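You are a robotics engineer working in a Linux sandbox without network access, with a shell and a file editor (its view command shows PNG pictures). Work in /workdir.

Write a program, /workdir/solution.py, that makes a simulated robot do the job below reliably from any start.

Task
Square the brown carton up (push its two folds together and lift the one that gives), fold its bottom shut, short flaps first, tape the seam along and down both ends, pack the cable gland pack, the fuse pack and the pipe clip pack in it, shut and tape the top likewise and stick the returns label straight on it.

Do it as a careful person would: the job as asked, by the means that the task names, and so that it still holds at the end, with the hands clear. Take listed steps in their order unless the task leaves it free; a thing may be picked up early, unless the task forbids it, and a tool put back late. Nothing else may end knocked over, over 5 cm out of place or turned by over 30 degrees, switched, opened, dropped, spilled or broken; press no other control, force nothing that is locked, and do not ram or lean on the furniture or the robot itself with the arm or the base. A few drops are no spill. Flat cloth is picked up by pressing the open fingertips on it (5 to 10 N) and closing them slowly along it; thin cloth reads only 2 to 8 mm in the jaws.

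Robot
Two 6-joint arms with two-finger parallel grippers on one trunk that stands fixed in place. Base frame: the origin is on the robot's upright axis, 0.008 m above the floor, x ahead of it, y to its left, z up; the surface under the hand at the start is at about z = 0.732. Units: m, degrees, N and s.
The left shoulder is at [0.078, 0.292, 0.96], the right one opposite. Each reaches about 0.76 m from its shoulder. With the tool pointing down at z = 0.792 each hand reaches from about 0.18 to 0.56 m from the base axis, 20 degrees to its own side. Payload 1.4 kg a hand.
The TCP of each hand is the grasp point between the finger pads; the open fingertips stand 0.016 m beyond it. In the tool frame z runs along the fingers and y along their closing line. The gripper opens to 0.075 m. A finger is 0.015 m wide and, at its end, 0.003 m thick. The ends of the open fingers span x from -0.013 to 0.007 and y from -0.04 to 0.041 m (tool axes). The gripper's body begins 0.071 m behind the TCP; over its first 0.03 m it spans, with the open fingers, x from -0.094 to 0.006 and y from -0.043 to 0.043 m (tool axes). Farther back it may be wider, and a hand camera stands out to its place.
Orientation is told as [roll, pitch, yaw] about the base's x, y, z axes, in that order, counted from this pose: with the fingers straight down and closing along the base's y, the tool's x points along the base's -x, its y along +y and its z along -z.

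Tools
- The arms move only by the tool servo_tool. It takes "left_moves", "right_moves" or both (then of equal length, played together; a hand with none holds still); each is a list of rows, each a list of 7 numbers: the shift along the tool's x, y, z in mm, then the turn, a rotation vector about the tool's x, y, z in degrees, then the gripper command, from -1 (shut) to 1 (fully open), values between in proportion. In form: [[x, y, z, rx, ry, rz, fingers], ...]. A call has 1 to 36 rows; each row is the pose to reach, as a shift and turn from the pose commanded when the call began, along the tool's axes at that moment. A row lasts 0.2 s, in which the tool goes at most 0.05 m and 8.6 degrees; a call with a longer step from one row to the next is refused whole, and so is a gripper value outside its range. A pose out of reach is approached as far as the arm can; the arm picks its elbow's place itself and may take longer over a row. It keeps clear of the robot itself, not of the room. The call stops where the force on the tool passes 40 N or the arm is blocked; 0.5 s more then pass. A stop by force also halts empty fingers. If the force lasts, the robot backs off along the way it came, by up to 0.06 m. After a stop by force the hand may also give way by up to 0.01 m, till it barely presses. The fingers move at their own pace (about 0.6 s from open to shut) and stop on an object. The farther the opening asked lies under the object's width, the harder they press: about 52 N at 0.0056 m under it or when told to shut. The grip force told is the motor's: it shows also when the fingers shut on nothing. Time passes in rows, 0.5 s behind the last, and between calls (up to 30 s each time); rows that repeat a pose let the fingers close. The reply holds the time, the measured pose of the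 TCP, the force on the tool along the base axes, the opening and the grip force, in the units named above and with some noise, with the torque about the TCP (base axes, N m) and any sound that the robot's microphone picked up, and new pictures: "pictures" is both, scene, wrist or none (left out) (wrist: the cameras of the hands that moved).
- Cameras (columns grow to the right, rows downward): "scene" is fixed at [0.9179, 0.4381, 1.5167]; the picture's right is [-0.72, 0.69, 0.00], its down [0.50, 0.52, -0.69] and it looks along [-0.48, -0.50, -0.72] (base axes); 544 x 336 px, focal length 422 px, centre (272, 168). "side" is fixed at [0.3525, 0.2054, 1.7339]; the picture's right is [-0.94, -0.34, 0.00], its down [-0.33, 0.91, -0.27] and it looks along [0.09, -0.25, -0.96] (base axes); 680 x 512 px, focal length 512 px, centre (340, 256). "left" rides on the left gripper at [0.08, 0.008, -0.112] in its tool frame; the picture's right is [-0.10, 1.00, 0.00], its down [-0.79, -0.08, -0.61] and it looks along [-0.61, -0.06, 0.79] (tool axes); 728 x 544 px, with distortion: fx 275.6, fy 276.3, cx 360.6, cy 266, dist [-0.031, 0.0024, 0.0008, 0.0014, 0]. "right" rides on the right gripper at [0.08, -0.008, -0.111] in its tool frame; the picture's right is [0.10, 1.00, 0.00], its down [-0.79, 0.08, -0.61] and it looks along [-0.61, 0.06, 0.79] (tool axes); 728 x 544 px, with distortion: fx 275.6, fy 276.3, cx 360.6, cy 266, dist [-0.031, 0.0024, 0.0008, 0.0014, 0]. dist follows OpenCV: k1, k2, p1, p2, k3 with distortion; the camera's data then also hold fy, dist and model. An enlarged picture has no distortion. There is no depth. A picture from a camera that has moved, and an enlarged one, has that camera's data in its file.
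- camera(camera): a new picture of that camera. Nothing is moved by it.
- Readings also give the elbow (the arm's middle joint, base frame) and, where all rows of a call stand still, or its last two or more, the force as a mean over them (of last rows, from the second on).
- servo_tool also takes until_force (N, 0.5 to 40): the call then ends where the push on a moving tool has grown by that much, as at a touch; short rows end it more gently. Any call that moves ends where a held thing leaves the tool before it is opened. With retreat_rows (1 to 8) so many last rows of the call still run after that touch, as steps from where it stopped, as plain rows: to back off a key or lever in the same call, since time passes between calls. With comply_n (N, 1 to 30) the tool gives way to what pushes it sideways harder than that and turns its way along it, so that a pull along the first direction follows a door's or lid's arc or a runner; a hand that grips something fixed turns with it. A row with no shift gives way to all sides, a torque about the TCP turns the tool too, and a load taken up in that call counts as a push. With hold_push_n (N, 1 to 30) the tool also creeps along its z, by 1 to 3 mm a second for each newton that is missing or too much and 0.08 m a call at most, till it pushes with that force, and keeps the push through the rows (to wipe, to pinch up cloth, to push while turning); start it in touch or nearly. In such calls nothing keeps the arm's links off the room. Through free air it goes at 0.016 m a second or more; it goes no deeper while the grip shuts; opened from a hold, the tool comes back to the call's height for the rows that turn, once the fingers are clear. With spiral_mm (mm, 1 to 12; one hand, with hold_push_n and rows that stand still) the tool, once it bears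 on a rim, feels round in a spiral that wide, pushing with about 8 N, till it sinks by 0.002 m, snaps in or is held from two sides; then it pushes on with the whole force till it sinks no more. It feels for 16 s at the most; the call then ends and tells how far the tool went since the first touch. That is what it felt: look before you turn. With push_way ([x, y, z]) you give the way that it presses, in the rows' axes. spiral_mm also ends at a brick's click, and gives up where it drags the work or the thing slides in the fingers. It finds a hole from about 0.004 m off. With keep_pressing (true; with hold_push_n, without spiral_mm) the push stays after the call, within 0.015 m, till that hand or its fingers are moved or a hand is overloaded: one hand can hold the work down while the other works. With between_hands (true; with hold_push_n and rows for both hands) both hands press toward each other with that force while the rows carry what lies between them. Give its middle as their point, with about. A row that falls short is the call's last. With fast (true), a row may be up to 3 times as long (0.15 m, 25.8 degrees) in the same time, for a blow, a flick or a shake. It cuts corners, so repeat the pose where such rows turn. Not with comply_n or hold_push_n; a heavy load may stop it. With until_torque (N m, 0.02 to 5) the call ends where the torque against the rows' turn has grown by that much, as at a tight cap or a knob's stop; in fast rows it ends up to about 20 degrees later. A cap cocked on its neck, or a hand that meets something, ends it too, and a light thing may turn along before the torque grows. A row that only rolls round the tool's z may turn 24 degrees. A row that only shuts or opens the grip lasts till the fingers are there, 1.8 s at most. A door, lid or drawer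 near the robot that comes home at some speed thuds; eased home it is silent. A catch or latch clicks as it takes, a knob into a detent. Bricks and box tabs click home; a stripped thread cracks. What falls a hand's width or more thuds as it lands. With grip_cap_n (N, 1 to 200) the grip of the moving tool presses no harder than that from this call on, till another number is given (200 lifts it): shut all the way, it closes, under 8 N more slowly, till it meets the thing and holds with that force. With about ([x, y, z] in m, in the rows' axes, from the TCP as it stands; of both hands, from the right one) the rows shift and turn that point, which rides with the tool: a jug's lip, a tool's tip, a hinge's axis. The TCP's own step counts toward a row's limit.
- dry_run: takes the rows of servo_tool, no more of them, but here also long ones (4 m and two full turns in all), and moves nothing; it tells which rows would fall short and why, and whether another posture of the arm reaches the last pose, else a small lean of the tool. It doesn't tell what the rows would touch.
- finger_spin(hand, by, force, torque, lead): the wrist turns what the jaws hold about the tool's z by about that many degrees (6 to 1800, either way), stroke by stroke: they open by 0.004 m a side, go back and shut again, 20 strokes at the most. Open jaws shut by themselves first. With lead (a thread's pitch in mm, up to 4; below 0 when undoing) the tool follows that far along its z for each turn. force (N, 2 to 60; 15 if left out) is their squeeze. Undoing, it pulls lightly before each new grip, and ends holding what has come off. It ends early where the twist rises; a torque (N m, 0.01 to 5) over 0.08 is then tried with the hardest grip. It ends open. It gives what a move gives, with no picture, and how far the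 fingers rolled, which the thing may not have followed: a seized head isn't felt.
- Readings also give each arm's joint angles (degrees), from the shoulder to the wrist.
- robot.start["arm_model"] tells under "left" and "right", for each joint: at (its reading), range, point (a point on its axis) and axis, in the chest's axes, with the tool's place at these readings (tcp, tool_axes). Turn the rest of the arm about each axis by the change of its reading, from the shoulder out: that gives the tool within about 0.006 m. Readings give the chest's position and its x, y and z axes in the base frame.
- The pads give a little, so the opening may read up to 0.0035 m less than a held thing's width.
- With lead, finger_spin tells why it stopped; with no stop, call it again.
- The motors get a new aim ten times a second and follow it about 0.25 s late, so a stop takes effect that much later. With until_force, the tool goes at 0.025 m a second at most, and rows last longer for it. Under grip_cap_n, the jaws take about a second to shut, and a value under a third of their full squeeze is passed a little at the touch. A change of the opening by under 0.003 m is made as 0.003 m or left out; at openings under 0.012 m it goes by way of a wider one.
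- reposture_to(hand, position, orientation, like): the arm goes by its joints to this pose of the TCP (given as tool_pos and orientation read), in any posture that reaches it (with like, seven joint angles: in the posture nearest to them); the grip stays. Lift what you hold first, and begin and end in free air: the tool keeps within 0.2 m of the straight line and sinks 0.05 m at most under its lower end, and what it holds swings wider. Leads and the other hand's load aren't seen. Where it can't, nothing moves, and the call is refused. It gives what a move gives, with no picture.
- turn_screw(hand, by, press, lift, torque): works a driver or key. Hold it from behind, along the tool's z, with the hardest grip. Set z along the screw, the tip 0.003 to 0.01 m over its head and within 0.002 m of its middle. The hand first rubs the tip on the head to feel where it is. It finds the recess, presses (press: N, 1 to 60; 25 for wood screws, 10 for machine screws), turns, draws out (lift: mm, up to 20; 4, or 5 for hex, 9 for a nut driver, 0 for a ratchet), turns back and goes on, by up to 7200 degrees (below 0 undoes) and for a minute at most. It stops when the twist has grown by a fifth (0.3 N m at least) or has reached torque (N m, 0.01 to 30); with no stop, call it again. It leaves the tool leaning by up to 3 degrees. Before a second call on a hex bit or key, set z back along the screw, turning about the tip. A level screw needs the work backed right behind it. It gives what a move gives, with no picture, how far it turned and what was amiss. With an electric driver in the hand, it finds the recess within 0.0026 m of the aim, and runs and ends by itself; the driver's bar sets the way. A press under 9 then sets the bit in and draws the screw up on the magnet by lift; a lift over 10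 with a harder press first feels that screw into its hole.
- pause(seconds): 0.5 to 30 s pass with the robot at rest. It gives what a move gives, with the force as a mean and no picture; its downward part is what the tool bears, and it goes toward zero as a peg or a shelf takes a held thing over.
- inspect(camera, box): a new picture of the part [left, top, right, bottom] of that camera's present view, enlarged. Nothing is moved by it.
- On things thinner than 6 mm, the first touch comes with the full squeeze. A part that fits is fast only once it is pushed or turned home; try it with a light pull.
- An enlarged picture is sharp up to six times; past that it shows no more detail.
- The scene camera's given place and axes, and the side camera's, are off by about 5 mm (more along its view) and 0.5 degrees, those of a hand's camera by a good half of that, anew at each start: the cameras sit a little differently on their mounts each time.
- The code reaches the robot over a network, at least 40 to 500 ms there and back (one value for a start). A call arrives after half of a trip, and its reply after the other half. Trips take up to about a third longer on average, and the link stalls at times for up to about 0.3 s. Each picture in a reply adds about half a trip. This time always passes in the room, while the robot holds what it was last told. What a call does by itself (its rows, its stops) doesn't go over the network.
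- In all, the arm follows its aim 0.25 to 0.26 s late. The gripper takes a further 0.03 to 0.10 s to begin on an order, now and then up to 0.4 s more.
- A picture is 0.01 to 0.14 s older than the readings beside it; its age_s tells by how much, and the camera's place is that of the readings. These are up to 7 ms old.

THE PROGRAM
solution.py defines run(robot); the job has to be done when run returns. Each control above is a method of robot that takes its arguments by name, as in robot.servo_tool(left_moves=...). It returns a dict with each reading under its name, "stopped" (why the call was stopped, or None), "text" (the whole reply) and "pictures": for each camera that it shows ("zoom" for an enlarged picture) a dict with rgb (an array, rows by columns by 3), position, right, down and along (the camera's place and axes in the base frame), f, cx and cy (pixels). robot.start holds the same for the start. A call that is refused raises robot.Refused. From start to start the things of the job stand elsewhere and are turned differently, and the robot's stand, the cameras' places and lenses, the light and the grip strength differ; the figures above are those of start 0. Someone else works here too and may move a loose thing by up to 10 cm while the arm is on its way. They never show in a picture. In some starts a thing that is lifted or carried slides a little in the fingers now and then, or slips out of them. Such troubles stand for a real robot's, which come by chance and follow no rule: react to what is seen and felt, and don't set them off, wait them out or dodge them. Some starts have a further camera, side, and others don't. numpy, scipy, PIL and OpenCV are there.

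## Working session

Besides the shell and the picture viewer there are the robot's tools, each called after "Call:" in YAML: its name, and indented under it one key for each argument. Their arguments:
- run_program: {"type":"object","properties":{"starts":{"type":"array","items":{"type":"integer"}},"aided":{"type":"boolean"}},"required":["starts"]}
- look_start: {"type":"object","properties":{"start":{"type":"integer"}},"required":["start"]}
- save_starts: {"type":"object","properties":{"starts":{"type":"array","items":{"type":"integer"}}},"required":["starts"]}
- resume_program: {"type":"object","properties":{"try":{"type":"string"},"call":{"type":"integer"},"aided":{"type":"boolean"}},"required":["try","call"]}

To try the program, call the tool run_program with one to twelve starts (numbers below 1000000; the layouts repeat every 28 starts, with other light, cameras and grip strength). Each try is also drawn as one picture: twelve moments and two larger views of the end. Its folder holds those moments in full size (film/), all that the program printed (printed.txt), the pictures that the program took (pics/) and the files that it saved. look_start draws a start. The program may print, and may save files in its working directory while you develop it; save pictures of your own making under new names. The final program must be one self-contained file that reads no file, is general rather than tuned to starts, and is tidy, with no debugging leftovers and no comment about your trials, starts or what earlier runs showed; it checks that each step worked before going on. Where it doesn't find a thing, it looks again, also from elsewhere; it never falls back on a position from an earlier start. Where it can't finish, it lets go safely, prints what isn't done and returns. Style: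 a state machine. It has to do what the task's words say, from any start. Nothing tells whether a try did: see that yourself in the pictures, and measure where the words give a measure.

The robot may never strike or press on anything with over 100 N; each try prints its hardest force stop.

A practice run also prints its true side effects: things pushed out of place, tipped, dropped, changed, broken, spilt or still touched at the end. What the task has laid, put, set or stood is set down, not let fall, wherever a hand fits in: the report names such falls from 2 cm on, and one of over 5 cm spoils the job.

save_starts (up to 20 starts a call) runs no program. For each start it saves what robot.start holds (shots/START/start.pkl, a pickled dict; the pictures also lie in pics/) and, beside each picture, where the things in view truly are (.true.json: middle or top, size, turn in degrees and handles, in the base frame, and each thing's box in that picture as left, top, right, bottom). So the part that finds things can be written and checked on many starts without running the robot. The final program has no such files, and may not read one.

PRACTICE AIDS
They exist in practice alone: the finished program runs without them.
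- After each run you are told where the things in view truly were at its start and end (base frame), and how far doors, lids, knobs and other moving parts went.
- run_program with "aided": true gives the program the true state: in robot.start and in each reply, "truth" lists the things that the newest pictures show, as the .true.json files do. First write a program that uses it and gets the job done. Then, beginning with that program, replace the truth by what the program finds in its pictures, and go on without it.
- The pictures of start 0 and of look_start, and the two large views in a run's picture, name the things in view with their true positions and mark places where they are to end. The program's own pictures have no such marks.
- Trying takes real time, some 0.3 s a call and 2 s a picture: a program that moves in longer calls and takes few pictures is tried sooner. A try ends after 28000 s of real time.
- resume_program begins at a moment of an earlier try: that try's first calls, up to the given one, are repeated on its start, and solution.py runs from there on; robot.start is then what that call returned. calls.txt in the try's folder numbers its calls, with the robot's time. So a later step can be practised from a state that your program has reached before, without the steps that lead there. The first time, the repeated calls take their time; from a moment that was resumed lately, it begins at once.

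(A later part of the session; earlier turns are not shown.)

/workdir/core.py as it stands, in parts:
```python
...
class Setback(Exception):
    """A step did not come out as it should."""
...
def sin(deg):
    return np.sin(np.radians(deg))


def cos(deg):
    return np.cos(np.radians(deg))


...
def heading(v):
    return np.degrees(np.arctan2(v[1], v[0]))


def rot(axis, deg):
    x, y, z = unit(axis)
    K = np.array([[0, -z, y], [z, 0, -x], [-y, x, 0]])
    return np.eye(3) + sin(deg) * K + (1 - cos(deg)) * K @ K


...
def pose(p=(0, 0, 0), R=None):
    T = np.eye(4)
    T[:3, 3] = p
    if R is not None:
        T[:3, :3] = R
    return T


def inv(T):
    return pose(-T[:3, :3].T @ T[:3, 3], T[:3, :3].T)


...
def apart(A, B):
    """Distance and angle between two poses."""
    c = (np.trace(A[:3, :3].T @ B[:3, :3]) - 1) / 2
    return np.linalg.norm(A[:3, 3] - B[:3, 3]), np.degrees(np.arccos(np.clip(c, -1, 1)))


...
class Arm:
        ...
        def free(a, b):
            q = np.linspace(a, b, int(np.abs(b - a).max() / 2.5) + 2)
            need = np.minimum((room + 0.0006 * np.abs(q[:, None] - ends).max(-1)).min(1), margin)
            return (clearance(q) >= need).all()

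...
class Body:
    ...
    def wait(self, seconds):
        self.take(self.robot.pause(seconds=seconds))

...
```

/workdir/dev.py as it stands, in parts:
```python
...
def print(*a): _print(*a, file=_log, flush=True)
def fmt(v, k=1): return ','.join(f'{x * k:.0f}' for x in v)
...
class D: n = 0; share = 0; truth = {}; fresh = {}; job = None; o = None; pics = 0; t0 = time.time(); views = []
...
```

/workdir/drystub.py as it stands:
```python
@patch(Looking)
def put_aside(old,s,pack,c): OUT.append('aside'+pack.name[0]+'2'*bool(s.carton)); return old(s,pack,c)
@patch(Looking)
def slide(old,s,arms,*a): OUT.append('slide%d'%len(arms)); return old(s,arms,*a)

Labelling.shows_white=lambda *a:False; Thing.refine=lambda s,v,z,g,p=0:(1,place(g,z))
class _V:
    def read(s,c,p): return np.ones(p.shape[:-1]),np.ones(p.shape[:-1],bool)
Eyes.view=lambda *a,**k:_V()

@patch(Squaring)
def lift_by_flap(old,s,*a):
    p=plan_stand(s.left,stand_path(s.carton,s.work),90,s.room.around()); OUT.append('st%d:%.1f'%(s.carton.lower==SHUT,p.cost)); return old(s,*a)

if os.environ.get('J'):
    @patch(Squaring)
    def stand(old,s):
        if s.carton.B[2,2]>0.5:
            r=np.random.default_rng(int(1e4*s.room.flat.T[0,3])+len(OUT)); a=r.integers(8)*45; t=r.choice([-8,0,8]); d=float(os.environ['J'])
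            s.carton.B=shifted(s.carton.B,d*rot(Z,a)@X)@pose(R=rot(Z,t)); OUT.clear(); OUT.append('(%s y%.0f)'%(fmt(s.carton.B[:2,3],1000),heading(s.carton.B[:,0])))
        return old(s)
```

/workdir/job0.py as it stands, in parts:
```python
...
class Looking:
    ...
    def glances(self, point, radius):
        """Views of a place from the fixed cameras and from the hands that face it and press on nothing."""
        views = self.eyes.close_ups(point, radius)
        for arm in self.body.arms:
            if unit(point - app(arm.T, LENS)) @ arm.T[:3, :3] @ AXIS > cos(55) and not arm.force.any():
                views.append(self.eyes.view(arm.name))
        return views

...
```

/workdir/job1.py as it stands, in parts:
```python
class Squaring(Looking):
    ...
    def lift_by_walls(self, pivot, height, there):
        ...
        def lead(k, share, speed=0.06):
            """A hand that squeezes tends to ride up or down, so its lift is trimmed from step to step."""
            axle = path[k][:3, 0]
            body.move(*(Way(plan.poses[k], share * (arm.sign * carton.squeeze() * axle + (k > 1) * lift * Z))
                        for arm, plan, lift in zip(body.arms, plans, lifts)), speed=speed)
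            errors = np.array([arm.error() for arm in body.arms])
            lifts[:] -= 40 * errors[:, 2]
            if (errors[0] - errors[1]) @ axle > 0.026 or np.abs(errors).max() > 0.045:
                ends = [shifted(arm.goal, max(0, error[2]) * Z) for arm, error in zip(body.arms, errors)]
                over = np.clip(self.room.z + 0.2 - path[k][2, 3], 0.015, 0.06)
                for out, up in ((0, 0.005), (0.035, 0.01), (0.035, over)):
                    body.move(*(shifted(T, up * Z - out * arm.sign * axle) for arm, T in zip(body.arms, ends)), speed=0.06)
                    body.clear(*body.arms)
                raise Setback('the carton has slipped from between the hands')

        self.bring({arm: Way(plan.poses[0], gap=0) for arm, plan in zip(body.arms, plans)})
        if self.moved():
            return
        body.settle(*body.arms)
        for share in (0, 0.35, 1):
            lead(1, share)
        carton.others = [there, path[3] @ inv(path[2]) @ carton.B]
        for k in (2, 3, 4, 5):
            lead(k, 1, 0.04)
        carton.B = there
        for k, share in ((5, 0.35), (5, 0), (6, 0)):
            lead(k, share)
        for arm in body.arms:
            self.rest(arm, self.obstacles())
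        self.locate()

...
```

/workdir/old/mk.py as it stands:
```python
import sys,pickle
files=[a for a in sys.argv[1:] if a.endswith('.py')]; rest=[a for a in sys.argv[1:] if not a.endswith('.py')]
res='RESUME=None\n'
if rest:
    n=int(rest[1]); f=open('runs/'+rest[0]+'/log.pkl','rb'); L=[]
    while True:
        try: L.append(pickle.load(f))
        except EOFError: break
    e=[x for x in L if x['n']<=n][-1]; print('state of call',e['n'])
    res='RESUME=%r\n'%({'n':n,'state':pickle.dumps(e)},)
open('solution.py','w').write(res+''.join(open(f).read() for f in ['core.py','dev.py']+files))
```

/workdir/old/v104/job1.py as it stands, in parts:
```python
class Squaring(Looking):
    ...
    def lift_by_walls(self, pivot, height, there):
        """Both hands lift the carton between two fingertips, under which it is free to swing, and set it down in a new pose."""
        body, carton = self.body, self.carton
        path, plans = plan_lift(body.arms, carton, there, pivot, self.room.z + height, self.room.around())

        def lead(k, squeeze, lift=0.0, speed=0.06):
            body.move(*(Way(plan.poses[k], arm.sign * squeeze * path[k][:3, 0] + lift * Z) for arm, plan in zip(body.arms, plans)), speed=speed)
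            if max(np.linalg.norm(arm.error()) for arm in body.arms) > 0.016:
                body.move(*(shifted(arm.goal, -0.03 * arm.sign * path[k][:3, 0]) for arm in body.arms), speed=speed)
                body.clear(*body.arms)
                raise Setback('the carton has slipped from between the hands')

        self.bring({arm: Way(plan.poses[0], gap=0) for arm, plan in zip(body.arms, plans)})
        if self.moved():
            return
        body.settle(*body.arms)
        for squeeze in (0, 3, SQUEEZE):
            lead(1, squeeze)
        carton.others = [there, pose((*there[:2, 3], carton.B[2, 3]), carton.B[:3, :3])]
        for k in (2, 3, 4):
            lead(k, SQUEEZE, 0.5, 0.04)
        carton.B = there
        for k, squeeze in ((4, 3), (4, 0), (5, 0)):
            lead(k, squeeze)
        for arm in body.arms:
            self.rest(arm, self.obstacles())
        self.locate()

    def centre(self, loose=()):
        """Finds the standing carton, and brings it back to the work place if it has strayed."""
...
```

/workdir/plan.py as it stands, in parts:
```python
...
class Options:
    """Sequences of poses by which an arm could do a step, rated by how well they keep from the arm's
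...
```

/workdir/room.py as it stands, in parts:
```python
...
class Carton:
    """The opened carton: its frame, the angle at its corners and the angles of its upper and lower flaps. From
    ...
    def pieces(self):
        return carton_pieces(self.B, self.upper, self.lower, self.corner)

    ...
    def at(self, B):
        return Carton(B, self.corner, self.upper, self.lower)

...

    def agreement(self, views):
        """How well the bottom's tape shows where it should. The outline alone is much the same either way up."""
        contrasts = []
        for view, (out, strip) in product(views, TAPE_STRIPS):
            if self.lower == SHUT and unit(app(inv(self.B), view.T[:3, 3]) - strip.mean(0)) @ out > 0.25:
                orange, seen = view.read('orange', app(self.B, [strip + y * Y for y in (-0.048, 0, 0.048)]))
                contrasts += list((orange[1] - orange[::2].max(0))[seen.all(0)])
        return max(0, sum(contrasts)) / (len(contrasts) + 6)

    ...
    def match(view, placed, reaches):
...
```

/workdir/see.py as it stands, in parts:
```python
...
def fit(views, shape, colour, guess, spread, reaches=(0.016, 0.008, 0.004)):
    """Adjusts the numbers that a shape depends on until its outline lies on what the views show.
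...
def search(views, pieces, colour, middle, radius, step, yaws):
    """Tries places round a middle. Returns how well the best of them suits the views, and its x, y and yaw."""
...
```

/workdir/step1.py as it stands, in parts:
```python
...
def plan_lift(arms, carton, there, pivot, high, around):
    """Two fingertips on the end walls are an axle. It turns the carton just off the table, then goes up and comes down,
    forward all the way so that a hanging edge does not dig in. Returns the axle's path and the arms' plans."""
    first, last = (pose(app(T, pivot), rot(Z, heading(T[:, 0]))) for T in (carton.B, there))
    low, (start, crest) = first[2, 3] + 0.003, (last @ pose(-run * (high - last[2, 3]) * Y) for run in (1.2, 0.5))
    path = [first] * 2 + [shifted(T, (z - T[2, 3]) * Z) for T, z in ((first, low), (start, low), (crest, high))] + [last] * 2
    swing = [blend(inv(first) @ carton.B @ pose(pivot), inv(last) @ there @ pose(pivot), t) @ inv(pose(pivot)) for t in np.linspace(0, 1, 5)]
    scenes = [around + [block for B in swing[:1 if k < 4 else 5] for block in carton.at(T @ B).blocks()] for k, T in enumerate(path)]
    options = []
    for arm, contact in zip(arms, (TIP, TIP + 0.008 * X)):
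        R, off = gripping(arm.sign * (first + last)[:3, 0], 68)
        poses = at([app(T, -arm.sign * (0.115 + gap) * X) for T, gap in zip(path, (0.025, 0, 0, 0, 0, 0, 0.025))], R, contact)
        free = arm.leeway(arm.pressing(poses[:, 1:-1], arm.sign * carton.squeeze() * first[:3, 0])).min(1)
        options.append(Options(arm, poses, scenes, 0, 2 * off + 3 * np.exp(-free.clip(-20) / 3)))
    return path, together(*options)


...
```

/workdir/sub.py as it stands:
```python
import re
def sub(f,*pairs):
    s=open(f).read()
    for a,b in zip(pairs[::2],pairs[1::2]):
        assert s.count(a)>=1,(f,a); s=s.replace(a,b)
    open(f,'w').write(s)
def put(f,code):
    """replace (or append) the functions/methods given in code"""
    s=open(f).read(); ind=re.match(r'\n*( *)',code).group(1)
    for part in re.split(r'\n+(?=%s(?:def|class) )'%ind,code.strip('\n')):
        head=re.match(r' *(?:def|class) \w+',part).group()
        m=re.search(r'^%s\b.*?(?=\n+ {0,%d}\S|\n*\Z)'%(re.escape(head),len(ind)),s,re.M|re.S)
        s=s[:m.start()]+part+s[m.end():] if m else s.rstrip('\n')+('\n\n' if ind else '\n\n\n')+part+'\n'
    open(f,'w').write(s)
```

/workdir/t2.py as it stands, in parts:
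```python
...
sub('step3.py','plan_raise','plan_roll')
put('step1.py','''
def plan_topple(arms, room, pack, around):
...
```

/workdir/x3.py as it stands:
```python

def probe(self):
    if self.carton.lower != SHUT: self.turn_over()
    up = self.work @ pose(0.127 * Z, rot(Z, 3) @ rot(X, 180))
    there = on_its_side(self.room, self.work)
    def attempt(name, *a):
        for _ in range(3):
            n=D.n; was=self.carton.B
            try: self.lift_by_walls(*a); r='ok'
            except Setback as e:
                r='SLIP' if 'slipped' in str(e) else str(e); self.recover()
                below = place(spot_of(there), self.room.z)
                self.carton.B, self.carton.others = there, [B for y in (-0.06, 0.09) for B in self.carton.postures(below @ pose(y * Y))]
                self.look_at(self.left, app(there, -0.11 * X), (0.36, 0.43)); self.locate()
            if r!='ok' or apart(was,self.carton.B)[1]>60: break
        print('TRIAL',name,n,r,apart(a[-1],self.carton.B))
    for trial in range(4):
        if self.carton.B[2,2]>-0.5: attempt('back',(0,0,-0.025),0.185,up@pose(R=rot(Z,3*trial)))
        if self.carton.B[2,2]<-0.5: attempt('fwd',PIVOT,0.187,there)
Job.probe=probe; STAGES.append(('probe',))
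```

```bash
cd /workdir; python3 tn2.py 163 165 174 176 | cut -c1-170; sed -n 70,84p plan.py; sed -n 115,117p core.py; grep -n "^def fit" -A32 see.py
```

```text
163_433      4 -13/18 32/53 | -18/2 13/40 e 6,12 -2,-2 | -18/2 13/39 e 3,10 0,-3 [91, 91, 175, 180]
163_434      1 -18/14 32/52 | -18/-2 13/40 e 5,8 0,-3 | -18/-2 13/40 e 3,9 1,-1 [90, 91, 170, 180]
163_435      2 -18/12 29/51 | -19/-2 13/40 e 3,6 0,-1 | -19/-2 13/40 e 2,4 2,-1 [92, 91, 160, 180]
163_436      4 -17/15 35/53 | -17/-2 12/40 e 7,12 -0,-5 | -17/-2 13/39 e 5,11 2,-2 [91, 91, 174, 180]
163_437 SLIP 1 -17/16 36/54 | -19/-1 12/40 e 6,5 2,3 | -14/-2 14/35 e 16,31 28,3 [94, 95, 145, 168]
163_438 SLIP 3 -18/14 32/53 | -19/-1 13/40 e 2,5 1,-4 | -14/-2 15/35 e 17,33 30,7 [91, 91, 180, 180]
163_439      2 -14/26 34/53 | -15/10 13/40 e 7,12 -1,-2 | -16/10 13/40 e 4,11 2,-2 [91, 91, 171, 180]
163_475      4 -4/26 1/-62 | -17/10 11/-42 e 1,4 3,0 | -15/9 11/-42 e 3,10 2,-3 [91, 93, 170, 179]
165_440 SLIP 3 -19/11 29/51 | -18/-2 13/40 e 5,9 -1,-3 | -13/-1 14/35 e 17,32 31,9 [90, 91, 180, 180]
165_441      1 -18/12 30/51 | -18/-2 13/41 e 4,8 -0,-1 | -19/-2 13/40 e 2,4 1,4 [91, 91, 150, 179]
runs/165_start442 short
165_443 SLIP 2 -9/21 32/52 | -17/7 12/40 e 5,8 -2,-4 | -12/6 14/35 e 19,32 32,7 [91, 91, 180, 180]
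165_444      1 -8/27 23/-57 | -13/15 31/-45 e 4,6 -0,-1 | -13/13 30/-45 e 5,9 1,-3 [91, 92, 147, 180]
165_445 SLIP 3 -9/20 30/51 | -17/7 13/40 e 5,9 -0,-3 | -12/6 15/35 e 19,33 31,10 [91, 91, 180, 180]
165_446      2 -16/13 26/49 | -19/3 12/40 e 4,4 -0,-4 | -18/2 12/40 e 5,9 -1,-1 [91, 90, 142, 180]
165_448 SLIP 3 -8/21 34/53 | -17/8 13/40 e 4,7 1,-2 | -11/5 15/35 e 19,36 30,11 [91, 92, 180, 180]
174_449      3 -4/25 -1/60 | -14/12 -13/43 e 6,3 -3,4 | -17/11 -11/42 e 0,-6 2,7 [90, 89, 142, 174]
174_450      2 -13/18 33/53 | -18/3 12/41 e 5,9 -0,-4 | -17/2 12/40 e 6,15 -0,-2 [91, 91, 143, 175]
174_451 SLIP 2 -18/11 29/50 | -14/-2 11/41 e 14,27 -2,-10 | -14/-3 12/40 e 14,32 1,-7 [91, 90, 155, 180]
174_452 SLIP 3 -8/21 27/-54 | -15/6 24/-38 e 11,22 -1,-5 | -13/4 23/-37 e 13,32 0,-7 [91, 90, 144, 180]
174_453      3 -20/11 5/46 | -18/5 0/41 e 4,10 1,-1 | -19/4 0/41 e 3,5 2,1 [91, 91, 176, 179]
174_454      6 -13/30 40/63 | -12/10 5/48 e 12,25 -1,-4 | -13/9 6/48 e 9,25 2,-3 [92, 90, 100, 90]
174_455      6 -13/20 35/54 | -18/4 12/41 e 4,7 -3,0 | -18/2 12/41 e 4,10 -3,3 [93, 91, 148, 179]
174_456      3 -6/33 32/60 | -18/22 5/48 e 7,9 -1,-2 | -18/22 6/48 e 6,10 1,1 [91, 91, 150, 179]
176_457      2 -12/22 21/59 | -18/3 0/41 e 7,10 -1,-1 | -20/3 1/40 e 2,-0 5,4 [91, 91, 151, 177]
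176_458      6 8/24 15/-65 | -6/17 24/-50 e 6,10 1,-3 | -7/17 23/-49 e 3,5 4,4 [90, 91, 162, 180]
176_459      3 -14/18 33/52 | -17/3 12/40 e 7,10 -2,-2 | -20/3 13/40 e 1,-0 4,5 [92, 92, 158, 180]
176_460      2 -10/31 29/50 | -19/24 13/40 e 2,2 1,-1 | -20/23 13/40 e 2,1 1,1 [92, 92, 146, 179]
176_461      2 -17/11 31/52 | -23/-2 11/41 e 5,5 -1,-1 | -24/-2 13/40 e 1,-1 2,2 [92, 91, 144, 180]
176_462      2 -18/13 32/52 | -19/0 12/40 e 4,5 3,-2 | -19/-2 13/39 e 2,3 4,3 [91, 91, 168, 179]
176_463      2 -11/30 2/57 | -18/24 -9/48 e 2,1 4,1 | -19/23 -8/48 e 2,5 4,3 [93, 90, 112, 123]
176_464      0 -8/21 15/54 | -15/8 0/41 e 8,14 2,-2 | -17/8 0/40 e 2,2 7,1 [91, 91, 149, 179]
            j = b.beside(a.balls[i])[0].argmin()
            cost = a.beside(b.balls[j])[0]
            i = cost.argmin()
        found.append((cost[i] + b.cost[j], j))
    j = min(found)[1]
    return a.best(b.balls[j]), Plan(b.poses[j], b.balls[j], b.cost[j])


def leaning(toward, within):
    """The attitudes whose fingers point within an angle of a direction, and a cost for how far they are off it."""
    along = ATTITUDES[:, :, 2] @ unit(toward)
    return ATTITUDES[along > cos(within)], 1 - along[along > cos(within)]


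def gripping(toward, within, firmly=False):
JOINT_LOW = np.array([-148, -88, 2, -88, 2, -118.0])
JOINT_HIGH = np.array([173, 118, 175, 88, 178, 118.0])
STIFFNESS = np.array([80, 80, 80, 10, 10, 10.0])        # N m per radian
166:def fit(views, shape, colour, guess, spread, reaches=(0.016, 0.008, 0.004)):
167-    """Adjusts the numbers that a shape depends on until its outline lies on what the views show.
168-    Returns them with the share of the outline that agrees."""
169-    x = guess = np.array(guess, float)
170-    for reach in reaches:
171-        pieces = shape(x)
172-        found = [view.edges(pieces, colour, reach) for view in views]
173-
174-        def off(x):
175-            corners = np.concatenate(shape(x))
176-            return np.concatenate([misses(view.T, corners, *seen[:2]) for view, seen in zip(views, found)])
177-
178-        x = least_squares(lambda x: np.r_[np.arcsinh(off(x) * 6 / reach), (x - guess) / spread], x,
179-                          x_scale=spread, max_nfev=8).x
180-    return x, (np.abs(off(x)) < 0.65 * reach).sum() / max(30, sum(seen[2] for seen in found))
181-
182-
183-def place(x, z):
184-    return pose((x[0], x[1], z), rot(Z, x[2]))
185-
186-
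187-def spot_of(T):
188-    return [T[0, 3], T[1, 3], heading(T[:, 0])]
189-
190-
191-def search(views, pieces, colour, middle, radius, step, yaws):
192-    """Tries places round a middle. Returns how well the best of them suits the views, and its x, y and yaw."""
193-    spots = grid(middle - radius, middle + radius, step, middle[2]).reshape(-1, 1, 3)
194-    best = (-1, 0, 0, 0)
195-    for yaw in yaws:
196-        total, count = np.zeros(len(spots)), np.zeros(len(spots))
197-        placed = [app(pose(middle, rot(Z, yaw)), piece) for piece in pieces]
198-        for view in views:
```

```bash
cd /workdir; grep -n "def glimpse" -A62 job0.py | cut -d- -f2-; grep -n "def edges" -A30 see.py | cut -d- -f2-
```

```text
143:    def glimpse(self, loose=()):
        """Looks at the carton from where the cameras are. Returns whether it was made out."""
        views, best = self.glances(self.carton.B[:3, 3], 0.27), 0
        for carton in [self.carton] + [self.carton.at(B) for B in self.carton.others]:
            share = carton.find(views, loose)
            score = share and share + carton.agreement(views)
            if score > best + 0.04:
                best, self.carton = score, carton
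        if best:
            self.carton.others, self.carton.sprung = [], False
        return best > 0

    def locate(self, loose=()):
        """Finds where the opened carton is, how square, and how its loose flaps stand."""
        for arm in [None] + [arm for arm in self.body.arms if not arm.force.any() and not arm.weight]:
            if arm:
                self.look_at(arm, self.carton.B[:3, 3], (0.3, 0.36, 0.43))
            if self.glimpse(loose):
                return self.carton.B
        raise Setback('the carton is not as it should be')

    def fetch(self, arm, thing, planner):
        """Lifts a thing as the planner says, and returns where that has it go. If it slides in the fingers it is taken anew,
        and once also if it cannot be seen there."""
        body, load, unseen = self.body, thing.load, 0
        for _ in range(7):
            taken, held, spot = planner()
            body.travel(arm, backed(thing.T @ taken), self.obstacles(), load.gap)
            seen = self.aim_at(arm, thing)
            if seen is None:
                continue
            T = seen @ taken
            body.travel(arm, backed(T, 0.05), self.obstacles(), load.gap)
            body.settle(arm)
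            body.go(arm, T, speed=0.06)
            if np.linalg.norm(arm.error()) < 0.012:
                if not self.ease(arm):
                    body.settle(arm, tries=1)
                if abs(body.grip(arm, 0, load.force) - load.width) < 0.005 + 0.006 * thing.fallen:
                    thing.held = held
                    body.go(thing.burden(arm, held), shifted(T, 0.018 * Z), speed=0.08)
                    slid = self.feel(arm, thing)
                    unseen += slid is None
                    if unseen > 1 if slid is None else slid < load.slack:
                        return spot
                    if thing.held is not None:
                        body.go(arm, shifted(arm.goal, (thing.T - arm.T @ inv(thing.held))[2, 3] * Z), speed=0.05)
            self.release(arm, thing)
            self.sight(thing)
        raise Setback('the %s cannot be taken' % thing.name)

    def put(self, arm, thing, spot):
        """Carries what an arm holds to a spot, sets it down and lets go of it."""
        body = self.body
        body.travel(arm, shifted(spot @ thing.held, 0.025 * Z), self.obstacles())
        self.check_hold(arm, thing)
        body.go(arm, shifted(spot @ thing.held, 0.012 * Z), speed=0.1)
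        body.settle(arm)
        body.go(arm, shifted(spot @ thing.held, -0.001 * Z), speed=0.04)
        self.release(arm, thing)
        thing.T = spot
        self.sight(thing)

136:    def edges(self, pieces, colour, reach):
        """Looks across the outline for where the thing's colour ends. Returns the rays to these places,
        the corners they belong between, and how many places could be looked at."""
        points, normals, ends = self.outline(pieces, 0.006)
        if not len(points):
            return np.zeros((0, 3)), ends, 0
        px = self.project(points)
        half = int(reach * self.f[0] / np.linalg.norm(points.mean(0) - self.T[:3, 3])) + 6
        lines = px[:, None] + np.arange(-half, half + 1)[:, None] * normals[:, None]
        hidden = sample(self.hidden, lines, 1) > 0
        seen = ~hidden[:, half - 3:half + 4].any(1)
        drop = cv2.filter2D(sample(self.colour(colour), lines), -1, np.array([[1, 1, 1, 0, -1, -1, -1]]) / 3)
        drop[cv2.dilate(np.uint8(hidden), np.ones((1, 7))) > 0] = 0
        best = 4 + (drop - 0.2 * np.abs(np.linspace(-1, 1, 2 * half + 1)))[:, 4:-4].argmax(1)
        rows = np.arange(len(px))
        near = best[:, None] + np.arange(-2, 3)
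        change = np.abs(np.gradient(sample(self.rgb, lines), axis=1)).sum(-1)[rows[:, None], near] ** 4 + 1e-9
        offset = (change * near).sum(1) / change.sum(1) - half
        good = seen & (drop[rows, best] > 0.3)
        return self.rays(px + offset[:, None] * normals)[good], ends[good], seen.sum()


def misses(camera, corners, rays, ends):
    """How far rays from a camera pass by the edges between corners."""
    a, b = np.moveaxis(app(inv(camera), corners)[ends], 1, 0)
    normal = cross(a, b)
    return (dot(normal, rays) / np.linalg.norm(normal, axis=1) / np.linalg.norm(rays, axis=1)
            * np.linalg.norm(a + b, axis=1) / 2)


def fit(views, shape, colour, guess, spread, reaches=(0.016, 0.008, 0.004)):
```

```bash
cd /workdir; python3 - <<'E'
from sub import *
sub('room.py','''    def agreement(self, views):''','''    def lags(self, views, pivot):
        """Whether it is seen to hang far short of its pose, turned about an axle along its seam."""
        def shape(x):
            return self.at(self.B @ pose(pivot, rot(X, x[2])) @ pose(np.r_[0, x[:2]] - pivot)).pieces()

        fits = [fit(views, shape, 'brown', [0, 0, lag], [0.015, 0.015, 15], (0.024, 0.012, 0.006)) for lag in (0, 25, 50, 75)]
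        x, share = max(fits, key=lambda found: found[1])
        return x[2] > 35 and share > fits[0][1] + 0.1

    def agreement(self, views):''')
sub('job1.py','''        for k in (2, 3, 4, 5):
            lead(k, 1, 0.04)
        carton.B = there
        for k, share in ((5, 0.35), (5, 0), (6, 0)):
            lead(k, share)
''','''        for k in (2, 3, 4):
            lead(k, 1, 0.04)
        *way, off = (5, 6) if apart(carton.B, there)[1] < 60 or swings() else (3, 2, 1, 0)
        for k in way:
            lead(k, 1, 0.04)
        if off:
            carton.B = there
        for k, share in ((way[-1], 0.35), (way[-1], 0), (off, 0)):
            lead(k, share)
''','''                raise Setback('the carton has slipped from between the hands')

''','''                raise Setback('the carton has slipped from between the hands')

        def swings():
            """If the carton sticks between the fingertips, they ease off for a moment."""
            hanging = carton.at(path[4] @ inv(path[5]) @ there)
            for share in (1, 0.7, 0.5):
                lead(4, share)
                body.wait(1)
                lead(4, 1)
                if not hanging.lags(self.glances(hanging.B[:3, 3], 0.27), pivot):
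                    return True
            return False

''')
E
cat > x4.py <<'E'

_lags=Carton.lags
def lags(self,views,pivot):
    def shape(x): return self.at(self.B @ pose(pivot, rot(X, x[2])) @ pose(np.r_[0, x[:2]] - pivot)).pieces()
    t=time.time(); fits = [fit(views, shape, 'brown', [0, 0, lag], [0.015, 0.015, 15], (0.024, 0.012, 0.006)) for lag in (0, 25, 50, 75)]
    print('LAG',D.n,len(views),' | '.join('%s %.0f %.2f'%(fmt(x[:2],1000),x[2],s) for x,s in fits),'%.1fs'%(time.time()-t))
    return _lags(self,views,pivot)
Carton.lags=lags
E
python3 mk.py 176_start463 'turn#0' as=probe x3.py x4.py
```

```text
resume 176_start463 390
```

Call:
resume_program:
  try: "176_start463"
  call: 390
  aided: true

```text
start 463: the program ran to its end; ended at 684 s after 72 calls; force stops 0; side effects: none; picture: runs/177_start463/film.png
truly, at the start (base frame, m): brown carton middle [0.357, -0.135, 0.746], turned -136.0 degrees; cable gland pack middle [0.362, 0.109, 0.764], turned 141.0 degrees; brown carton inside top [0.326, -0.103, 0.823], turned -136.0 degrees; fuse pack middle [0.441, 0.184, 0.754], turned -152.0 degrees; pipe clip pack middle [0.579, 0.113, 0.763], turned -135.0 degrees; returns label middle [0.625, 0.006, 0.819], turned -108.0 degrees; brown carton left wall middle [0.382, -0.111, 0.752], turned to 2.0 degrees (shut 90.0, open 0.0); brown carton front bottom flap middle [0.295, -0.072, 0.746], turned to 0.0 degrees (shut 90.0, open 0.0); brown carton left bottom flap middle [0.323, -0.05, 0.752], turned to 0.0 degrees (shut 90.0, open 0.0); brown carton back wall middle [0.249, -0.24, 0.755], turned to 178.0 degrees (shut 90.0, open 0.0); brown carton back bottom flap middle [0.187, -0.176, 0.755], turned to 0.0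 degrees (shut 90.0, open 0.0); brown carton front top flap middle [0.418, -0.199, 0.746], turned to 0.0 degrees (shut 90.0, open 0.0); brown carton left top flap middle [0.441, -0.172, 0.752], turned to 0.0 degrees (shut 90.0, open 0.0); brown carton right bottom flap middle [0.165, -0.203, 0.748], turned to -0.0 degrees (shut 90.0, open 0.0); brown carton back top flap middle [0.311, -0.304, 0.755], turned to 0.0 degrees (shut 90.0, open 0.0); leaflet middle [0.569, -0.358, 0.877], turned -135.0 degrees
truly, at the end (base frame, m): brown carton middle [0.435, -0.1, 0.899], turned -52.0 degrees; cable gland pack middle [0.579, 0.284, 0.764], turned 166.0 degrees; brown carton inside top [0.47, -0.073, 0.823], turned -52.0 degrees; fuse pack middle [0.694, 0.223, 0.754], turned -179.0 degrees; pipe clip pack middle [0.582, 0.117, 0.763], turned -139.0 degrees; returns label middle [0.625, 0.006, 0.819], turned -108.0 degrees; brown carton front top flap middle [0.365, -0.155, 0.898], turned to 1.4 degrees (shut 90.0, open 0.0); brown carton left wall middle [0.368, -0.014, 0.822], turned to 87.7 degrees (shut 90.0, open 0.0); brown carton right top flap middle [0.439, -0.243, 0.823], turned to -0.1 degrees (shut 90.0, open 0.0); brown carton left bottom flap middle [0.429, -0.016, 0.824], turned to 89.9 degrees (shut 90.0, open 0.0); brown carton left top flap middle [0.301, -0.066, 0.822], turned to -0.0 degrees (shut 90.0, open 0.0); brown carton front bottom flap middle [0.475, -0.069, 0.861], turned to 90.2 degrees (shut 90.0, open 0.0); brown carton right wall middle [0.506, -0.191, 0.823], turned to 87.7 degrees (shut 90.0, open 0.0); brown carton back top flap middle [0.369, -0.159, 0.746], turned to 0.4 degrees (shut 90.0, open 0.0); leaflet middle [0.569,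 -0.358, 0.877], turned -135.0 degrees; brown carton right bottom flap middle [0.519, -0.132, 0.821], turned to 89.9 degrees (shut 90.0, open 0.0)
truly, parts that move: brown carton left wall turns from 90 (shut) to 0 (open) degrees: 2 at the start, 2 to 135 on the way, 87.7 at the end; brown carton front bottom flap turns from 90 (shut) to 0 (open) degrees: 0 at the start, -2.3 to 90.3 on the way, 90.2 at the end; brown carton left bottom flap turns from 90 (shut) to 0 (open) degrees: 0 at the start, 0 to 113.2 on the way, 89.9 at the end; brown carton back wall turns from 90 (shut) to 0 (open) degrees: 178 at the start, 45 to 178 on the way, 92.3 at the end; brown carton back bottom flap turns from 90 (shut) to 0 (open) degrees: 0 at the start, -14 to 90.3 on the way, 90.2 at the end; brown carton front top flap turns from 90 (shut) to 0 (open) degrees: 0 at the start, -1.1 to 2.2 on the way, 1.4 at the end; brown carton left top flap turns from 90 (shut) to 0 (open) degrees: 0 at the start, 0 to 0 on the way, -0 at the end; brown carton right bottom flap turns from 90 (shut) to 0 (open) degrees: -0 at the start, -0 to 117.1 on the way, 89.9 at the end
```

```bash
cd /workdir; grep "TRIAL\|LAG" runs/177_start463/log.txt | cut -c1-200; grep -B1 LAG runs/177_start463/log.txt | grep -o " t[0-9]*" | tr '\n' ' '; cat job3.py
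```

```text
LAG 410 2 11,-47 -11 0.41 | 12,-46 9 0.40 | 9,2 67 0.58 | 9,2 67 0.58 0.4s
LAG 415 2 3,-5 3 0.44 | 2,3 15 0.38 | 3,-10 51 0.26 | 5,10 68 0.25 0.4s
TRIAL fwd 390 ok (np.float64(0.011854620761121558), np.float64(3.4132671580571947))
TRIAL back 438 the carton is out of reach (np.float64(0.052294279280820546), np.float64(90.17384353541621))
TRIAL back 446 the carton is out of reach (np.float64(0.05226253401399025), np.float64(90.04534229317909))
TRIAL back 454 the carton is out of reach (np.float64(0.052247107265556196), np.float64(90.00021404853715))
 t112  t164 

class Taping(Folding):
    """Taping the seam of whichever end is up."""

    def turn_gun(self):
        """The wrist cannot take the gun in the working hold as it lies, so it is first laid down turned."""
        gun = self.room.gun
        self.park = self.fetch(self.right, gun, lambda: plan_park(self.right, self.room, self.work))
        self.home = gun.T if self.home is None else self.home
        self.put(self.right, gun, self.park)
        return self.fold_short_flaps

    def take_gun(self):
        gun, holds = self.room.gun, Holds(WORKING_HOLD[None], WORKING_HOLD[None], 0)

        def planner():
            return plan_carry(self.right, gun, holds, gun.T[None], self.obstacles(gun))

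        self.centre((1, 3))
        try:
            planner()
        except Setback:
            self.turn_gun()
        self.fetch(self.right, gun, planner)
        return self.cover

    def cover(self):
        """The left hand shuts both long flaps and stays on them."""
        body, arm, gun, B = self.body, self.left, self.room.gun, self.locate((1, 3))
        R = plan_cover(arm, B, self.room.around(), gun_balls(self.right, gun, B, [(SEAM[2], ON_TOP, -35)])[:1]).poses[0, :3, :3]
        body.travel(arm, shifted(covering(B, R, 45).T, 0.05 * Z), self.obstacles(), OPEN)
        if self.moved():
            return self.cover
        body.go(arm, covering(B, R, 40), speed=0.08)
        body.settle(arm, tries=1)
        force = 0
        for angle in (52, 60, 68, 76, 84, 90):
            body.go(arm, covering(B, R, angle, force + 2.5), speed=0.06, rest=1)
            force = min(20, arm.resistance(-Z))
        body.go(arm, covering(B, R, 90, 24), speed=0.06, rest=1)
        if not -0.035 < arm.error()[2] < 0.004:
            raise Setback('the long flaps do not shut')
        self.carton.upper = SHUT
        self.glimpse()
        return self.start_tape

    def roll(self, stations, pitch, force=0.0, toward=None):
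        """Leads the roller through stations (x, z) of the carton's frame, pressing toward a direction of that frame.
        If the left hand is on the carton it pushes against that. Returns whether tape was heard to come off the roll."""
        B, (left, right), heard = self.carton.B, self.body.arms, ''
        normals = [] if toward is None else [B[:3, :3] @ toward]
        push = force * sum(normals, 0 * Z)
        brace = Way(left.goal, [*(-0.7 * push[:2]), left.force[2]]) if left.force.any() else None
        for x, z in stations:
            right.correct(normals)
            self.body.move(brace, Way(gun_at(B, x, z, pitch) @ self.room.gun.held, push), speed=0.03)
            heard += self.body.heard
            if right.gap < 0.01:
                self.check_hold(right, self.room.gun)
            if np.linalg.norm(right.error()) > 0.025:
                raise Setback('the roller is off the seam')
        self.torn |= 'snap' in heard
        return 'rip' in heard

    def stick(self, stations, pitch, toward):
        """Rolls the tape on. Where none comes off the roll, the gun is swung a little to either side and pressed harder."""
        gun, missed, ahead = self.room.gun, 0, unit(np.subtract(stations[1], stations[0]))

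        def swing(station, angle):
            eased = self.roll([station], pitch, 0, toward)
            gun.held = gun.held @ pose(R=rot(Y, angle))
            gun.burden(self.right, gun.held)
            return self.roll([station], pitch, 0, toward) or eased

        for station in stations:
            for angle, lead, force in RUBS:
                if angle and swing(station, angle) or self.roll([station + lead * ahead], pitch, force, toward):
                    missed = 0
                    break
            else:
                missed += 1
            if missed > 1:
                raise Setback('the tape does not stick')

    def start_tape(self):
        """Tapes up the right end and as far along the seam as the left hand leaves room. The roller tells if the carton gives way."""
        self.body.travel(self.right, gun_at(self.carton.B, 0.16, LEG[0], -35) @ self.room.gun.held, self.obstacles())
        self.check_hold(self.right, self.room.gun)
        foot, self.torn = LEG[0] - 0.003, False
        self.roll([(0.14, foot), (0.134, foot)], -35)
        self.stick([(ON_WALL, z) for z in (foot, *LEG[1:])], -35, -X)
        self.roll([(ON_WALL, 0.043)], -35, 3, -X)
        self.carton.B = self.carton.B @ pose(min(0, self.right.error() @ self.carton.B[:3, 0] + 0.004) * X)
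        self.roll([(ON_WALL, 0.05)], -35, 1.5, -X)
        self.roll([(0.128, 0.06), (0.127, 0.069), (0.118, 0.072), (0.102, 0.069)], -35)
        self.stick([(x, ON_TOP) for x in SEAM[:3]], -35, -Z)
        self.withdraw(self.left)
        return self.finish_tape

    def finish_tape(self):
        """Tapes the rest of the seam and down the left end, and draws the gun away until the tape parts."""
        body, (left, right), gun, B = self.body, self.body.arms, self.room.gun, self.locate()
        self.stick([(x, ON_TOP) for x in SEAM[3:]], -18, -Z)
        self.roll([(-0.103, ON_TOP)], -18, 3, -Z)
        self.roll([(-0.108, ON_TOP)], -18, 1.5, -Z)
        self.roll([(-0.114, 0.07)], -12)
        self.roll([(-0.126, 0.069)], -4)
        self.roll([(-0.133, 0.06), (-0.133, 0.042)], 5)
        steady, force = plan_steady(body.arms, gun, B, self.room.around(), 0.008 * self.setbacks['finish_tape'])
        body.travel(left, backed(steady, 0.03), self.obstacles(), 0)
        body.go(left, [steady, Way(steady, -force / 2 * Z), Way(steady, -force * Z)], speed=0.04)
        begun = self.roll([(-ON_WALL, LEG[2])], 5, 2, X)
        self.stick([(-ON_WALL, z) for z in LEG[1 if begun else 2::-1]], 5, X)
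        self.roll([(-ON_WALL, LEG[0]), (-0.135, LEG[0])], 5)
        self.withdraw(left)
        self.roll([(-0.15, LEG[0])], 5)
        body.go(right, plan_cut(right, gun, B, self.obstacles(), left).poses[-1], speed=0.04)
        if 'snap' not in body.heard:
            raise Setback('the tape has not parted')
        if self.torn and self.setbacks['finish_tape'] < 2:
            raise Setback('the tape has torn on the way')
        self.done.add('tape the ' + self.carton.upper_end())
        return self.park_gun

    def park_gun(self):
        if self.room.gun.held is not None:
            self.put(self.right, self.room.gun, self.park)
        return self.return_gun if self.carton.upper_end() == 'top' else self.turn_over

    def return_gun(self):
        gun = self.room.gun
        self.put(self.right, gun, self.fetch(self.right, gun, lambda: plan_return(self.right, gun, self.home, self.obstacles(gun))))
        distance, angle = apart(*(T @ pose(gun.middle) for T in (gun.T, self.home)))
        if distance > 0.04 or angle > 25:
            return self.return_gun
        self.done.add('put the tape gun back')
        return self.take_label
```

```bash
cd /workdir; python3 - <<'E'
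from sub import *
sub('room.py','''        x, share = max(fits, key=lambda found: found[1])
        return x[2] > 35 and share > fits[0][1] + 0.1
''','''        x, share = max(fits, key=lambda found: found[1] - 5 * np.hypot(*found[0][:2]))
        return x[2] > 35 and share > 0.3
''')
sub('step1.py','''        options.append(Options(arm, poses, scenes, 0, 2 * off + 3 * np.exp(-free.clip(-20) / 3)))
    return path''','''        x, y, z = (arm.sign * last[:3, 0] @ R).T
        bevel_drags = np.exp(-((heading((z, np.abs(y))) - 49) / 6) ** 2 - (heading((z, x)) / 16) ** 2)
        options.append(Options(arm, poses, scenes, 0, 2 * off + 3 * np.exp(-free.clip(-20) / 3) + 2 * bevel_drags))
    return path''')
E
f(){ awk -v a=$2 -v b=$3 '($1>=a && $1<=b) || ($1=="!SOUND" && $2>=a && $2<=b)' runs/176_start$1/log.txt | sed 's/l [-0-9,]* e [-0-9,]* F [-0-9,]* g [0-9]* | //; s/# wall.*@/@/' | cut -c1-130; echo; }; f 457 289 305; f 458 658 666; f 464 622 634; grep -n "^RUBS\|^LEG\|ON_WALL.*=" step3.py
```

```text
  289 roll r 351,18,934 e 1,-1,1 F -1,0,1 g 22 @446,-74,874 y-43 t90 
  290 roll r 350,18,915 e 0,-1,-0 F -0,0,1 g 22 @446,-74,874 y-43 t90 
  291 travel l 427,48,954 e 1,0,3 F 1,-1,-0 g 0 @446,-74,874 y-43 t90 
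  292 finish_tape l 423,37,925 e -0,4,-1 F -0,-1,-18 g 0 @446,-74,874 y-43 t90 
  293 roll r 357,8,916 e 2,-5,2 F 3,-1,-1 g 22 @446,-74,874 y-43 t90 
  294 roll r 361,3,915 e 5,-10,3 F 5,-2,-2 g 22 @453,-73,874 y-40 t90 rip
  295 roll r 363,5,894 e 7,-8,0 F 4,-2,-1 g 22 @453,-73,874 y-40 t90 
  296 roll r 364,4,892 e 8,-10,-1 F 4,-3,-1 g 22 @454,-73,874 y-39 t90 
  297 roll r 360,14,893 e 5,1,-3 F 0,0,-0 g 22 @454,-73,874 y-39 t90 
  298 roll r 360,14,899 e 4,1,3 F -2,-0,0 g 22 @454,-73,874 y-39 t90 
  299 roll r 360,6,896 e 4,-8,2 F 2,-3,1 g 22 @455,-73,874 y-39 t90 
  300 roll r 357,16,890 e 1,2,-6 F 0,-0,-0 g 22 @455,-73,874 y-39 t90 
  301 roll r 356,16,897 e 0,3,1 F 1,0,-1 g 22 @455,-73,874 y-39 t90 
  302 roll r 360,2,898 e 4,-12,4 F 2,-3,-0 g 22 @460,-72,874 y-37 t90 
  303 roll r 357,18,896 e 1,4,0 F 1,0,-1 g 22 @460,-72,874 y-37 t90 
  304 roll r 357,11,894 e 1,-2,-2 F -2,-0,1 g 22 @460,-72,874 y-37 t90 
  305 roll r 370,-44,915 e 14,-57,19 F 3,-1,0 g 22 @498,-51,876 y-16 t90 

  658 roll r 394,-5,840 e 0,1,1 F 0,0,-0 g 22 @504,-88,796 y-38 t90 
  659 travel l 501,-20,877 e 1,0,1 F 1,-1,-1 g 0 @504,-88,796 y-38 t90 
  660 finish_tape l 502,-30,844 e -0,5,-6 F 1,-1,-17 g 0 @504,-88,796 y-38 t90 
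  661 roll r 399,-10,835 e -1,0,-3 F 2,-1,-1 g 22 @504,-88,796 y-38 t90 
  662 roll r 399,-12,834 e -1,-2,-2 F 3,-3,-0 g 22 @504,-88,796 y-38 t90 rip
  663 roll r 400,-11,821 e -0,-0,3 F 4,-3,-1 g 22 @504,-88,796 y-38 t90 
  664 roll r 400,-11,818 e 0,-0,1 F 5,-3,-1 g 22 @504,-88,796 y-38 t90 
  665 roll r 399,-7,816 e -1,4,-4 F 1,-0,-1 g 22 @504,-88,796 y-38 t90 
  666 roll r 397,-8,817 e -3,2,-3 F -1,-0,1 g 22 @504,-88,796 y-38 t90 

  622 roll r 344,-14,860 e -1,2,0 F -0,-0,1 g 22 @448,-107,798 y-42 t90 
  623 roll r 346,-16,843 e 1,0,2 F 1,-0,-1 g 22 @448,-107,798 y-42 t90 
  624 travel l 450,-43,872 e 3,-3,0 F -0,0,0 g 0 @448,-107,798 y-42 t90 
  625 finish_tape l 442,-58,846 e 0,4,-6 F -0,-1,-17 g 0 @448,-107,798 y-42 t90 
  626 roll r 348,-22,842 e -3,-2,1 F 7,-0,-4 g 22 @448,-107,798 y-42 t90 rip
  627 roll r 352,-20,821 e 1,1,0 F 6,-3,-2 g 22 @448,-107,798 y-42 t90 rip
  628 roll r 352,-20,803 e 1,1,-0 F 3,-3,-1 g 22 @448,-107,798 y-42 t90 rip
  629 roll r 348,-17,803 e -3,3,-3 F 1,-1,-1 g 22 @448,-107,798 y-42 t90 
  630 roll r 344,-17,807 e 0,-2,1 F 1,-0,-1 g 22 @448,-107,798 y-42 t90 
  631 withdraw l 456,-19,874 e 4,-2,-17 F -1,3,4 g 0 @464,-61,814 y-34 t93 
!SOUND 632 ['snap']
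  632 travel l 305,300,1021 e -2,0,-1 F -0,0,1 g 0 @479,-24,798 y-23 t90 
  633 roll r 336,-9,808 e 3,-4,2 F 0,-0,-0 g 22 @479,-24,798 y-23 t90 
  634 finish_tape r 251,70,807 e 1,1,1 F 0,0,-1 g 22 @479,-24,798 y-23 t90 

5:ON_WALL, ON_TOP = 0.1255, 0.064                             # the roller's axis in the carton's frame
6:LEG, SEAM = (0.006, 0.023, 0.041), np.linspace(0.104, -0.101, 12)     # where it presses the tape on
7:RUBS = ((0, 0.002, 4.5), (0, 0.003, 5.5), (3, 0.002, 5.5), (-6, 0.002, 5.5), (9, 0, 7), (-12, 0, 7), (6, 0.005, 8))
```

```bash
cd /workdir; grep -n "def plan_steady" -A24 step3.py | cut -d- -f2-; grep -n "def withdraw" -A10 job*.py | cut -d- -f3-; cat > st.py <<'E'
import sys,re,glob,numpy as np
for r in sys.argv[1:]:
  for f in sorted(glob.glob('runs/%s_start*/log.txt'%r)):
    L=[l for l in open(f) if re.match(r'\s+\d+ ',l)]; out=[]
    for i,l in enumerate(L):
        m=re.match(r'\s+(\d+) finish_tape l (\S+) e (\S+) F (\S+) .*@(\S+) y(\S+)',l)
        if m:
            p,c=(np.array(m[k].split(','),float) for k in (2,5)); a=np.radians(float(m[6])); d=p-c
            j=next((j for j in range(i+1,len(L)) if ' roll ' not in L[j]),len(L)-1)
            y=lambda l:float(re.search(r' y(-?\d+)',l)[1])
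            out.append('%d,%d F%s turn%d w%d n%d'%(d[0]*np.cos(a)+d[1]*np.sin(a),-d[0]*np.sin(a)+d[1]*np.cos(a),m[4].split(',')[2],y(L[j-1])-float(m[6]),y(L[min(j+1,len(L)-1)])-y(L[j-1]),j-i-1))
    print(f[5:17],' | '.join(out))
E
python3 st.py 163 165 174 176
```

```text
61:def plan_steady(arms, gun, B, around, wary):
    """A left fingertip holds the carton down while the roller presses on its left end. The nearer to the middle, the
    less the carton turns, but the robot also keeps the arms apart as they are commanded, for which `wary` adds to the
    margin. Returns the pose and the force."""
    R, off = gripping(-Z, 51)
    spots = np.array([(x, y, 0.0525) for x in (-0.09, -0.07, -0.05, -0.03) for y in (0.03, 0.045, 0.06)])
    poses, cost = at(app(B, spots), R).reshape(-1, 4, 4), np.add.outer(2 * off, 25 * spots[:, 1] - 15 * spots[:, 0]).ravel()
    other = gun_balls(arms[1], gun, B, [(-0.133, 0.042, 5), (-ON_WALL, LEG[0], 5)])
    for force, margin in ((17, 0.018 + wary), (13, 0.014 + wary), (11, 0.004 + wary), (8, 0.004)):
        with suppress(Setback):
            options = Options(arms[0], np.stack([poses, arms[0].pressing(poses, -force * Z)], 1),
                              [around + carton_blocks(B, SHUT), []], 0, cost, 1000)
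            return options.best(other + [[[0, 0, 0, 0.004]], [[0, 0, 0, margin]]]).poses[0], force
    raise Setback('there is no room to hold the carton')


def plan_cut(arm, gun, B, around, other):
    """The gun is drawn on from the end of its run, to wherever there is room."""
    ways = [(y, z, pitch) for y in (-1, -0.5, 0) for z in (0, 0.5) for pitch in (5, -10, -25)]
    poses = [[shifted(gun_at(B, -ON_WALL, LEG[0], pitch), 0.135 * B[:3, :3] @ unit([-1, y, z])) @ gun.held] for y, z, pitch in ways]
    return Options(arm, poses, [around], arm.gap, np.array([z - y / 2 for y, z, _ in ways])).best(other.balls(other.q)[None])


def plan_return(arm, gun, home, around):
    steps = places((-0.028, -0.014, 0, 0.014), (-0.014, 0, 0.014), (-18, -9, 0, 9), 0)
job0.py:31:    def withdraw(self, arm):
        """An arm stops pressing, draws back and goes to rest."""
        self.body.go(arm, [arm.goal, way_out(arm)], speed=0.06)
        self.rest(arm, self.obstacles())

    def survey(self):
        """Finds the flat carton and the leaflet roughly."""
        room, eyes = self.room, self.eyes
        air = [Block(pose((0.5, 0, room.z)), (2, 3, 0.24))]
        for swing in (10, -25):
            for arm in self.body.arms[::-1]:
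163_start433 -32,34 F-18 turn0 w0 n22 | -32,33 F-17 turn0 w0 n6
163_start434 -34,42 F-17 turn0 w0 n5 | -34,28 F-17 turn0 w0 n6
163_start435 -33,64 F-17 turn0 w0 n6 | -33,35 F-17 turn0 w0 n6
163_start436 -34,30 F-17 turn0 w0 n6 | -33,60 F-17 turn0 w0 n5
163_start437 -27,51 F-17 turn0 w0 n6
163_start438 -37,47 F-18 turn1 w0 n22 | -37,48 F-17 turn0 w0 n5
163_start439 -34,30 F-17 turn0 w0 n6 | -38,29 F-17 turn0 w0 n6
163_start475 -32,30 F-16 turn0 w0 n5 | -34,30 F-17 turn0 w0 n6
165_start440 -38,57 F-18 turn0 w0 n6 | -39,26 F-17 turn0 w1 n6
165_start441 -74,61 F-19 turn0 w0 n6 | -54,43 F-18 turn0 w0 n6
165_start442 -41,68 F-18 turn0 w0 n7 | -40,30 F-18 turn0 w0 n6
165_start443 -36,67 F-18 turn0 w0 n6 | -41,75 F-19 turn0 w0 n6
165_start444 -36,36 F-17 turn0 w0 n6 | -35,36 F-17 turn0 w0 n6
165_start445 -40,58 F-17 turn0 w0 n6 | -39,58 F-16 turn0 w0 n22
165_start446 -32,58 F-18 turn0 w0 n6 | -34,26 F-18 turn0 w0 n6
165_start448 -38,31 F-18 turn0 w0 n5 | -39,46 F-17 turn0 w0 n6
174_start449 -30,27 F-18 turn0 w0 n6 | -28,57 F-17 turn0 w0 n7
174_start450 -29,28 F-17 turn0 w0 n5 | -30,28 F-17 turn0 w0 n7
174_start451 -34,58 F-17 turn0 w0 n6 | -34,44 F-17 turn0 w0 n6
174_start452 -32,34 F-17 turn0 w0 n6 | -30,32 F-17 turn0 w0 n5
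174_start453 -93,47 F-14 turn1 w0 n6 | -36,31 F-17 turn0 w0 n6
174_start454 -33,23 F-17 turn1 w0 n6 | -32,24 F-17 turn0 w0 n6
174_start455 -39,31 F-18 turn0 w0 n6 | -38,33 F-18 turn0 w0 n5
174_start456 -40,23 F-17 turn1 w-1 n6 | -35,24 F-17 turn0 w0 n6
176_start457 -92,65 F-18 turn27 w1 n13 | -51,35 F-18 turn0 w0 n5 | -55,70 F-19 turn0 w0 n22
176_start458 -54,29 F-17 turn1 w0 n6 | -37,44 F-17 turn0 w0 n22 | -34,59 F-16 turn0 w0 n5
176_start459 -36,42 F-17 turn0 w0 n6 | -36,30 F-18 turn0 w0 n6
176_start460 -40,64 F-18 turn1 w0 n6 | -37,33 F-17 turn0 w0 n7
176_start461 -51,49 F-18 turn0 w0 n6 | -51,50 F-17 turn0 w0 n6
176_start462 -53,60 F-17 turn0 w0 n6 | -37,60 F-17 turn0 w0 n6
176_start463 -33,40 F-17 turn0 w0 n6
176_start464 -37,61 F-17 turn0 w0 n5 | -37,32 F-17 turn0 w19 n5 | -37,30 F-16 turn0 w0 n6
```

```bash
cd /workdir; python3 mk.py; grep -n "lags\|glances" drystub.py | head; ./da all 2>&1 | tail -30 | cut -c1-250
```

```text
0 [('<lambda>', 818), ('off', 816)]ValueError('need at least one array to concatenate');1 [('<lambda>', 818), ('off', 816)]ValueError('need at least one array to concatenate');2 [('<lambda>', 818), ('off', 816)]ValueError('need at least one array to 
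```

```bash
cd /workdir; cat drystub.py | cut -c1-220 | head -40; grep -n "def glances" -A16 job0.py | cut -d- -f2-
```

```text
@patch(Looking)
def put_aside(old,s,pack,c): OUT.append('aside'+pack.name[0]+'2'*bool(s.carton)); return old(s,pack,c)
@patch(Looking)
def slide(old,s,arms,*a): OUT.append('slide%d'%len(arms)); return old(s,arms,*a)

Labelling.shows_white=lambda *a:False; Thing.refine=lambda s,v,z,g,p=0:(1,place(g,z))
class _V:
    def read(s,c,p): return np.ones(p.shape[:-1]),np.ones(p.shape[:-1],bool)
Eyes.view=lambda *a,**k:_V()

@patch(Squaring)
def lift_by_flap(old,s,*a):
    p=plan_stand(s.left,stand_path(s.carton,s.work),90,s.room.around()); OUT.append('st%d:%.1f'%(s.carton.lower==SHUT,p.cost)); return old(s,*a)

if os.environ.get('J'):
    @patch(Squaring)
    def stand(old,s):
        if s.carton.B[2,2]>0.5:
            r=np.random.default_rng(int(1e4*s.room.flat.T[0,3])+len(OUT)); a=r.integers(8)*45; t=r.choice([-8,0,8]); d=float(os.environ['J'])
            s.carton.B=shifted(s.carton.B,d*rot(Z,a)@X)@pose(R=rot(Z,t)); OUT.clear(); OUT.append('(%s y%.0f)'%(fmt(s.carton.B[:2,3],1000),heading(s.carton.B[:,0])))
        return old(s)
108:    def glances(self, point, radius):
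        """Views of a place from the fixed cameras and from the hands that face it and press on nothing."""
        views = self.eyes.close_ups(point, radius)
        for arm in self.body.arms:
            if unit(point - app(arm.T, LENS)) @ arm.T[:3, :3] @ AXIS > cos(55) and not arm.force.any():
                views.append(self.eyes.view(arm.name))
        return views

    def unscreened(self, views, point):
        """Hides the carton in those views in which it stands before a point."""
        for view in views:
            if self.carton and apart(view.T, self.carton.B)[0] < apart(view.T, pose(point))[0]:
                view.hidden |= view.mask(self.carton.pieces())
        return views

    def sight(self, thing):
        """Looks where a thing is now. Returns whether it is where it was before."""
```

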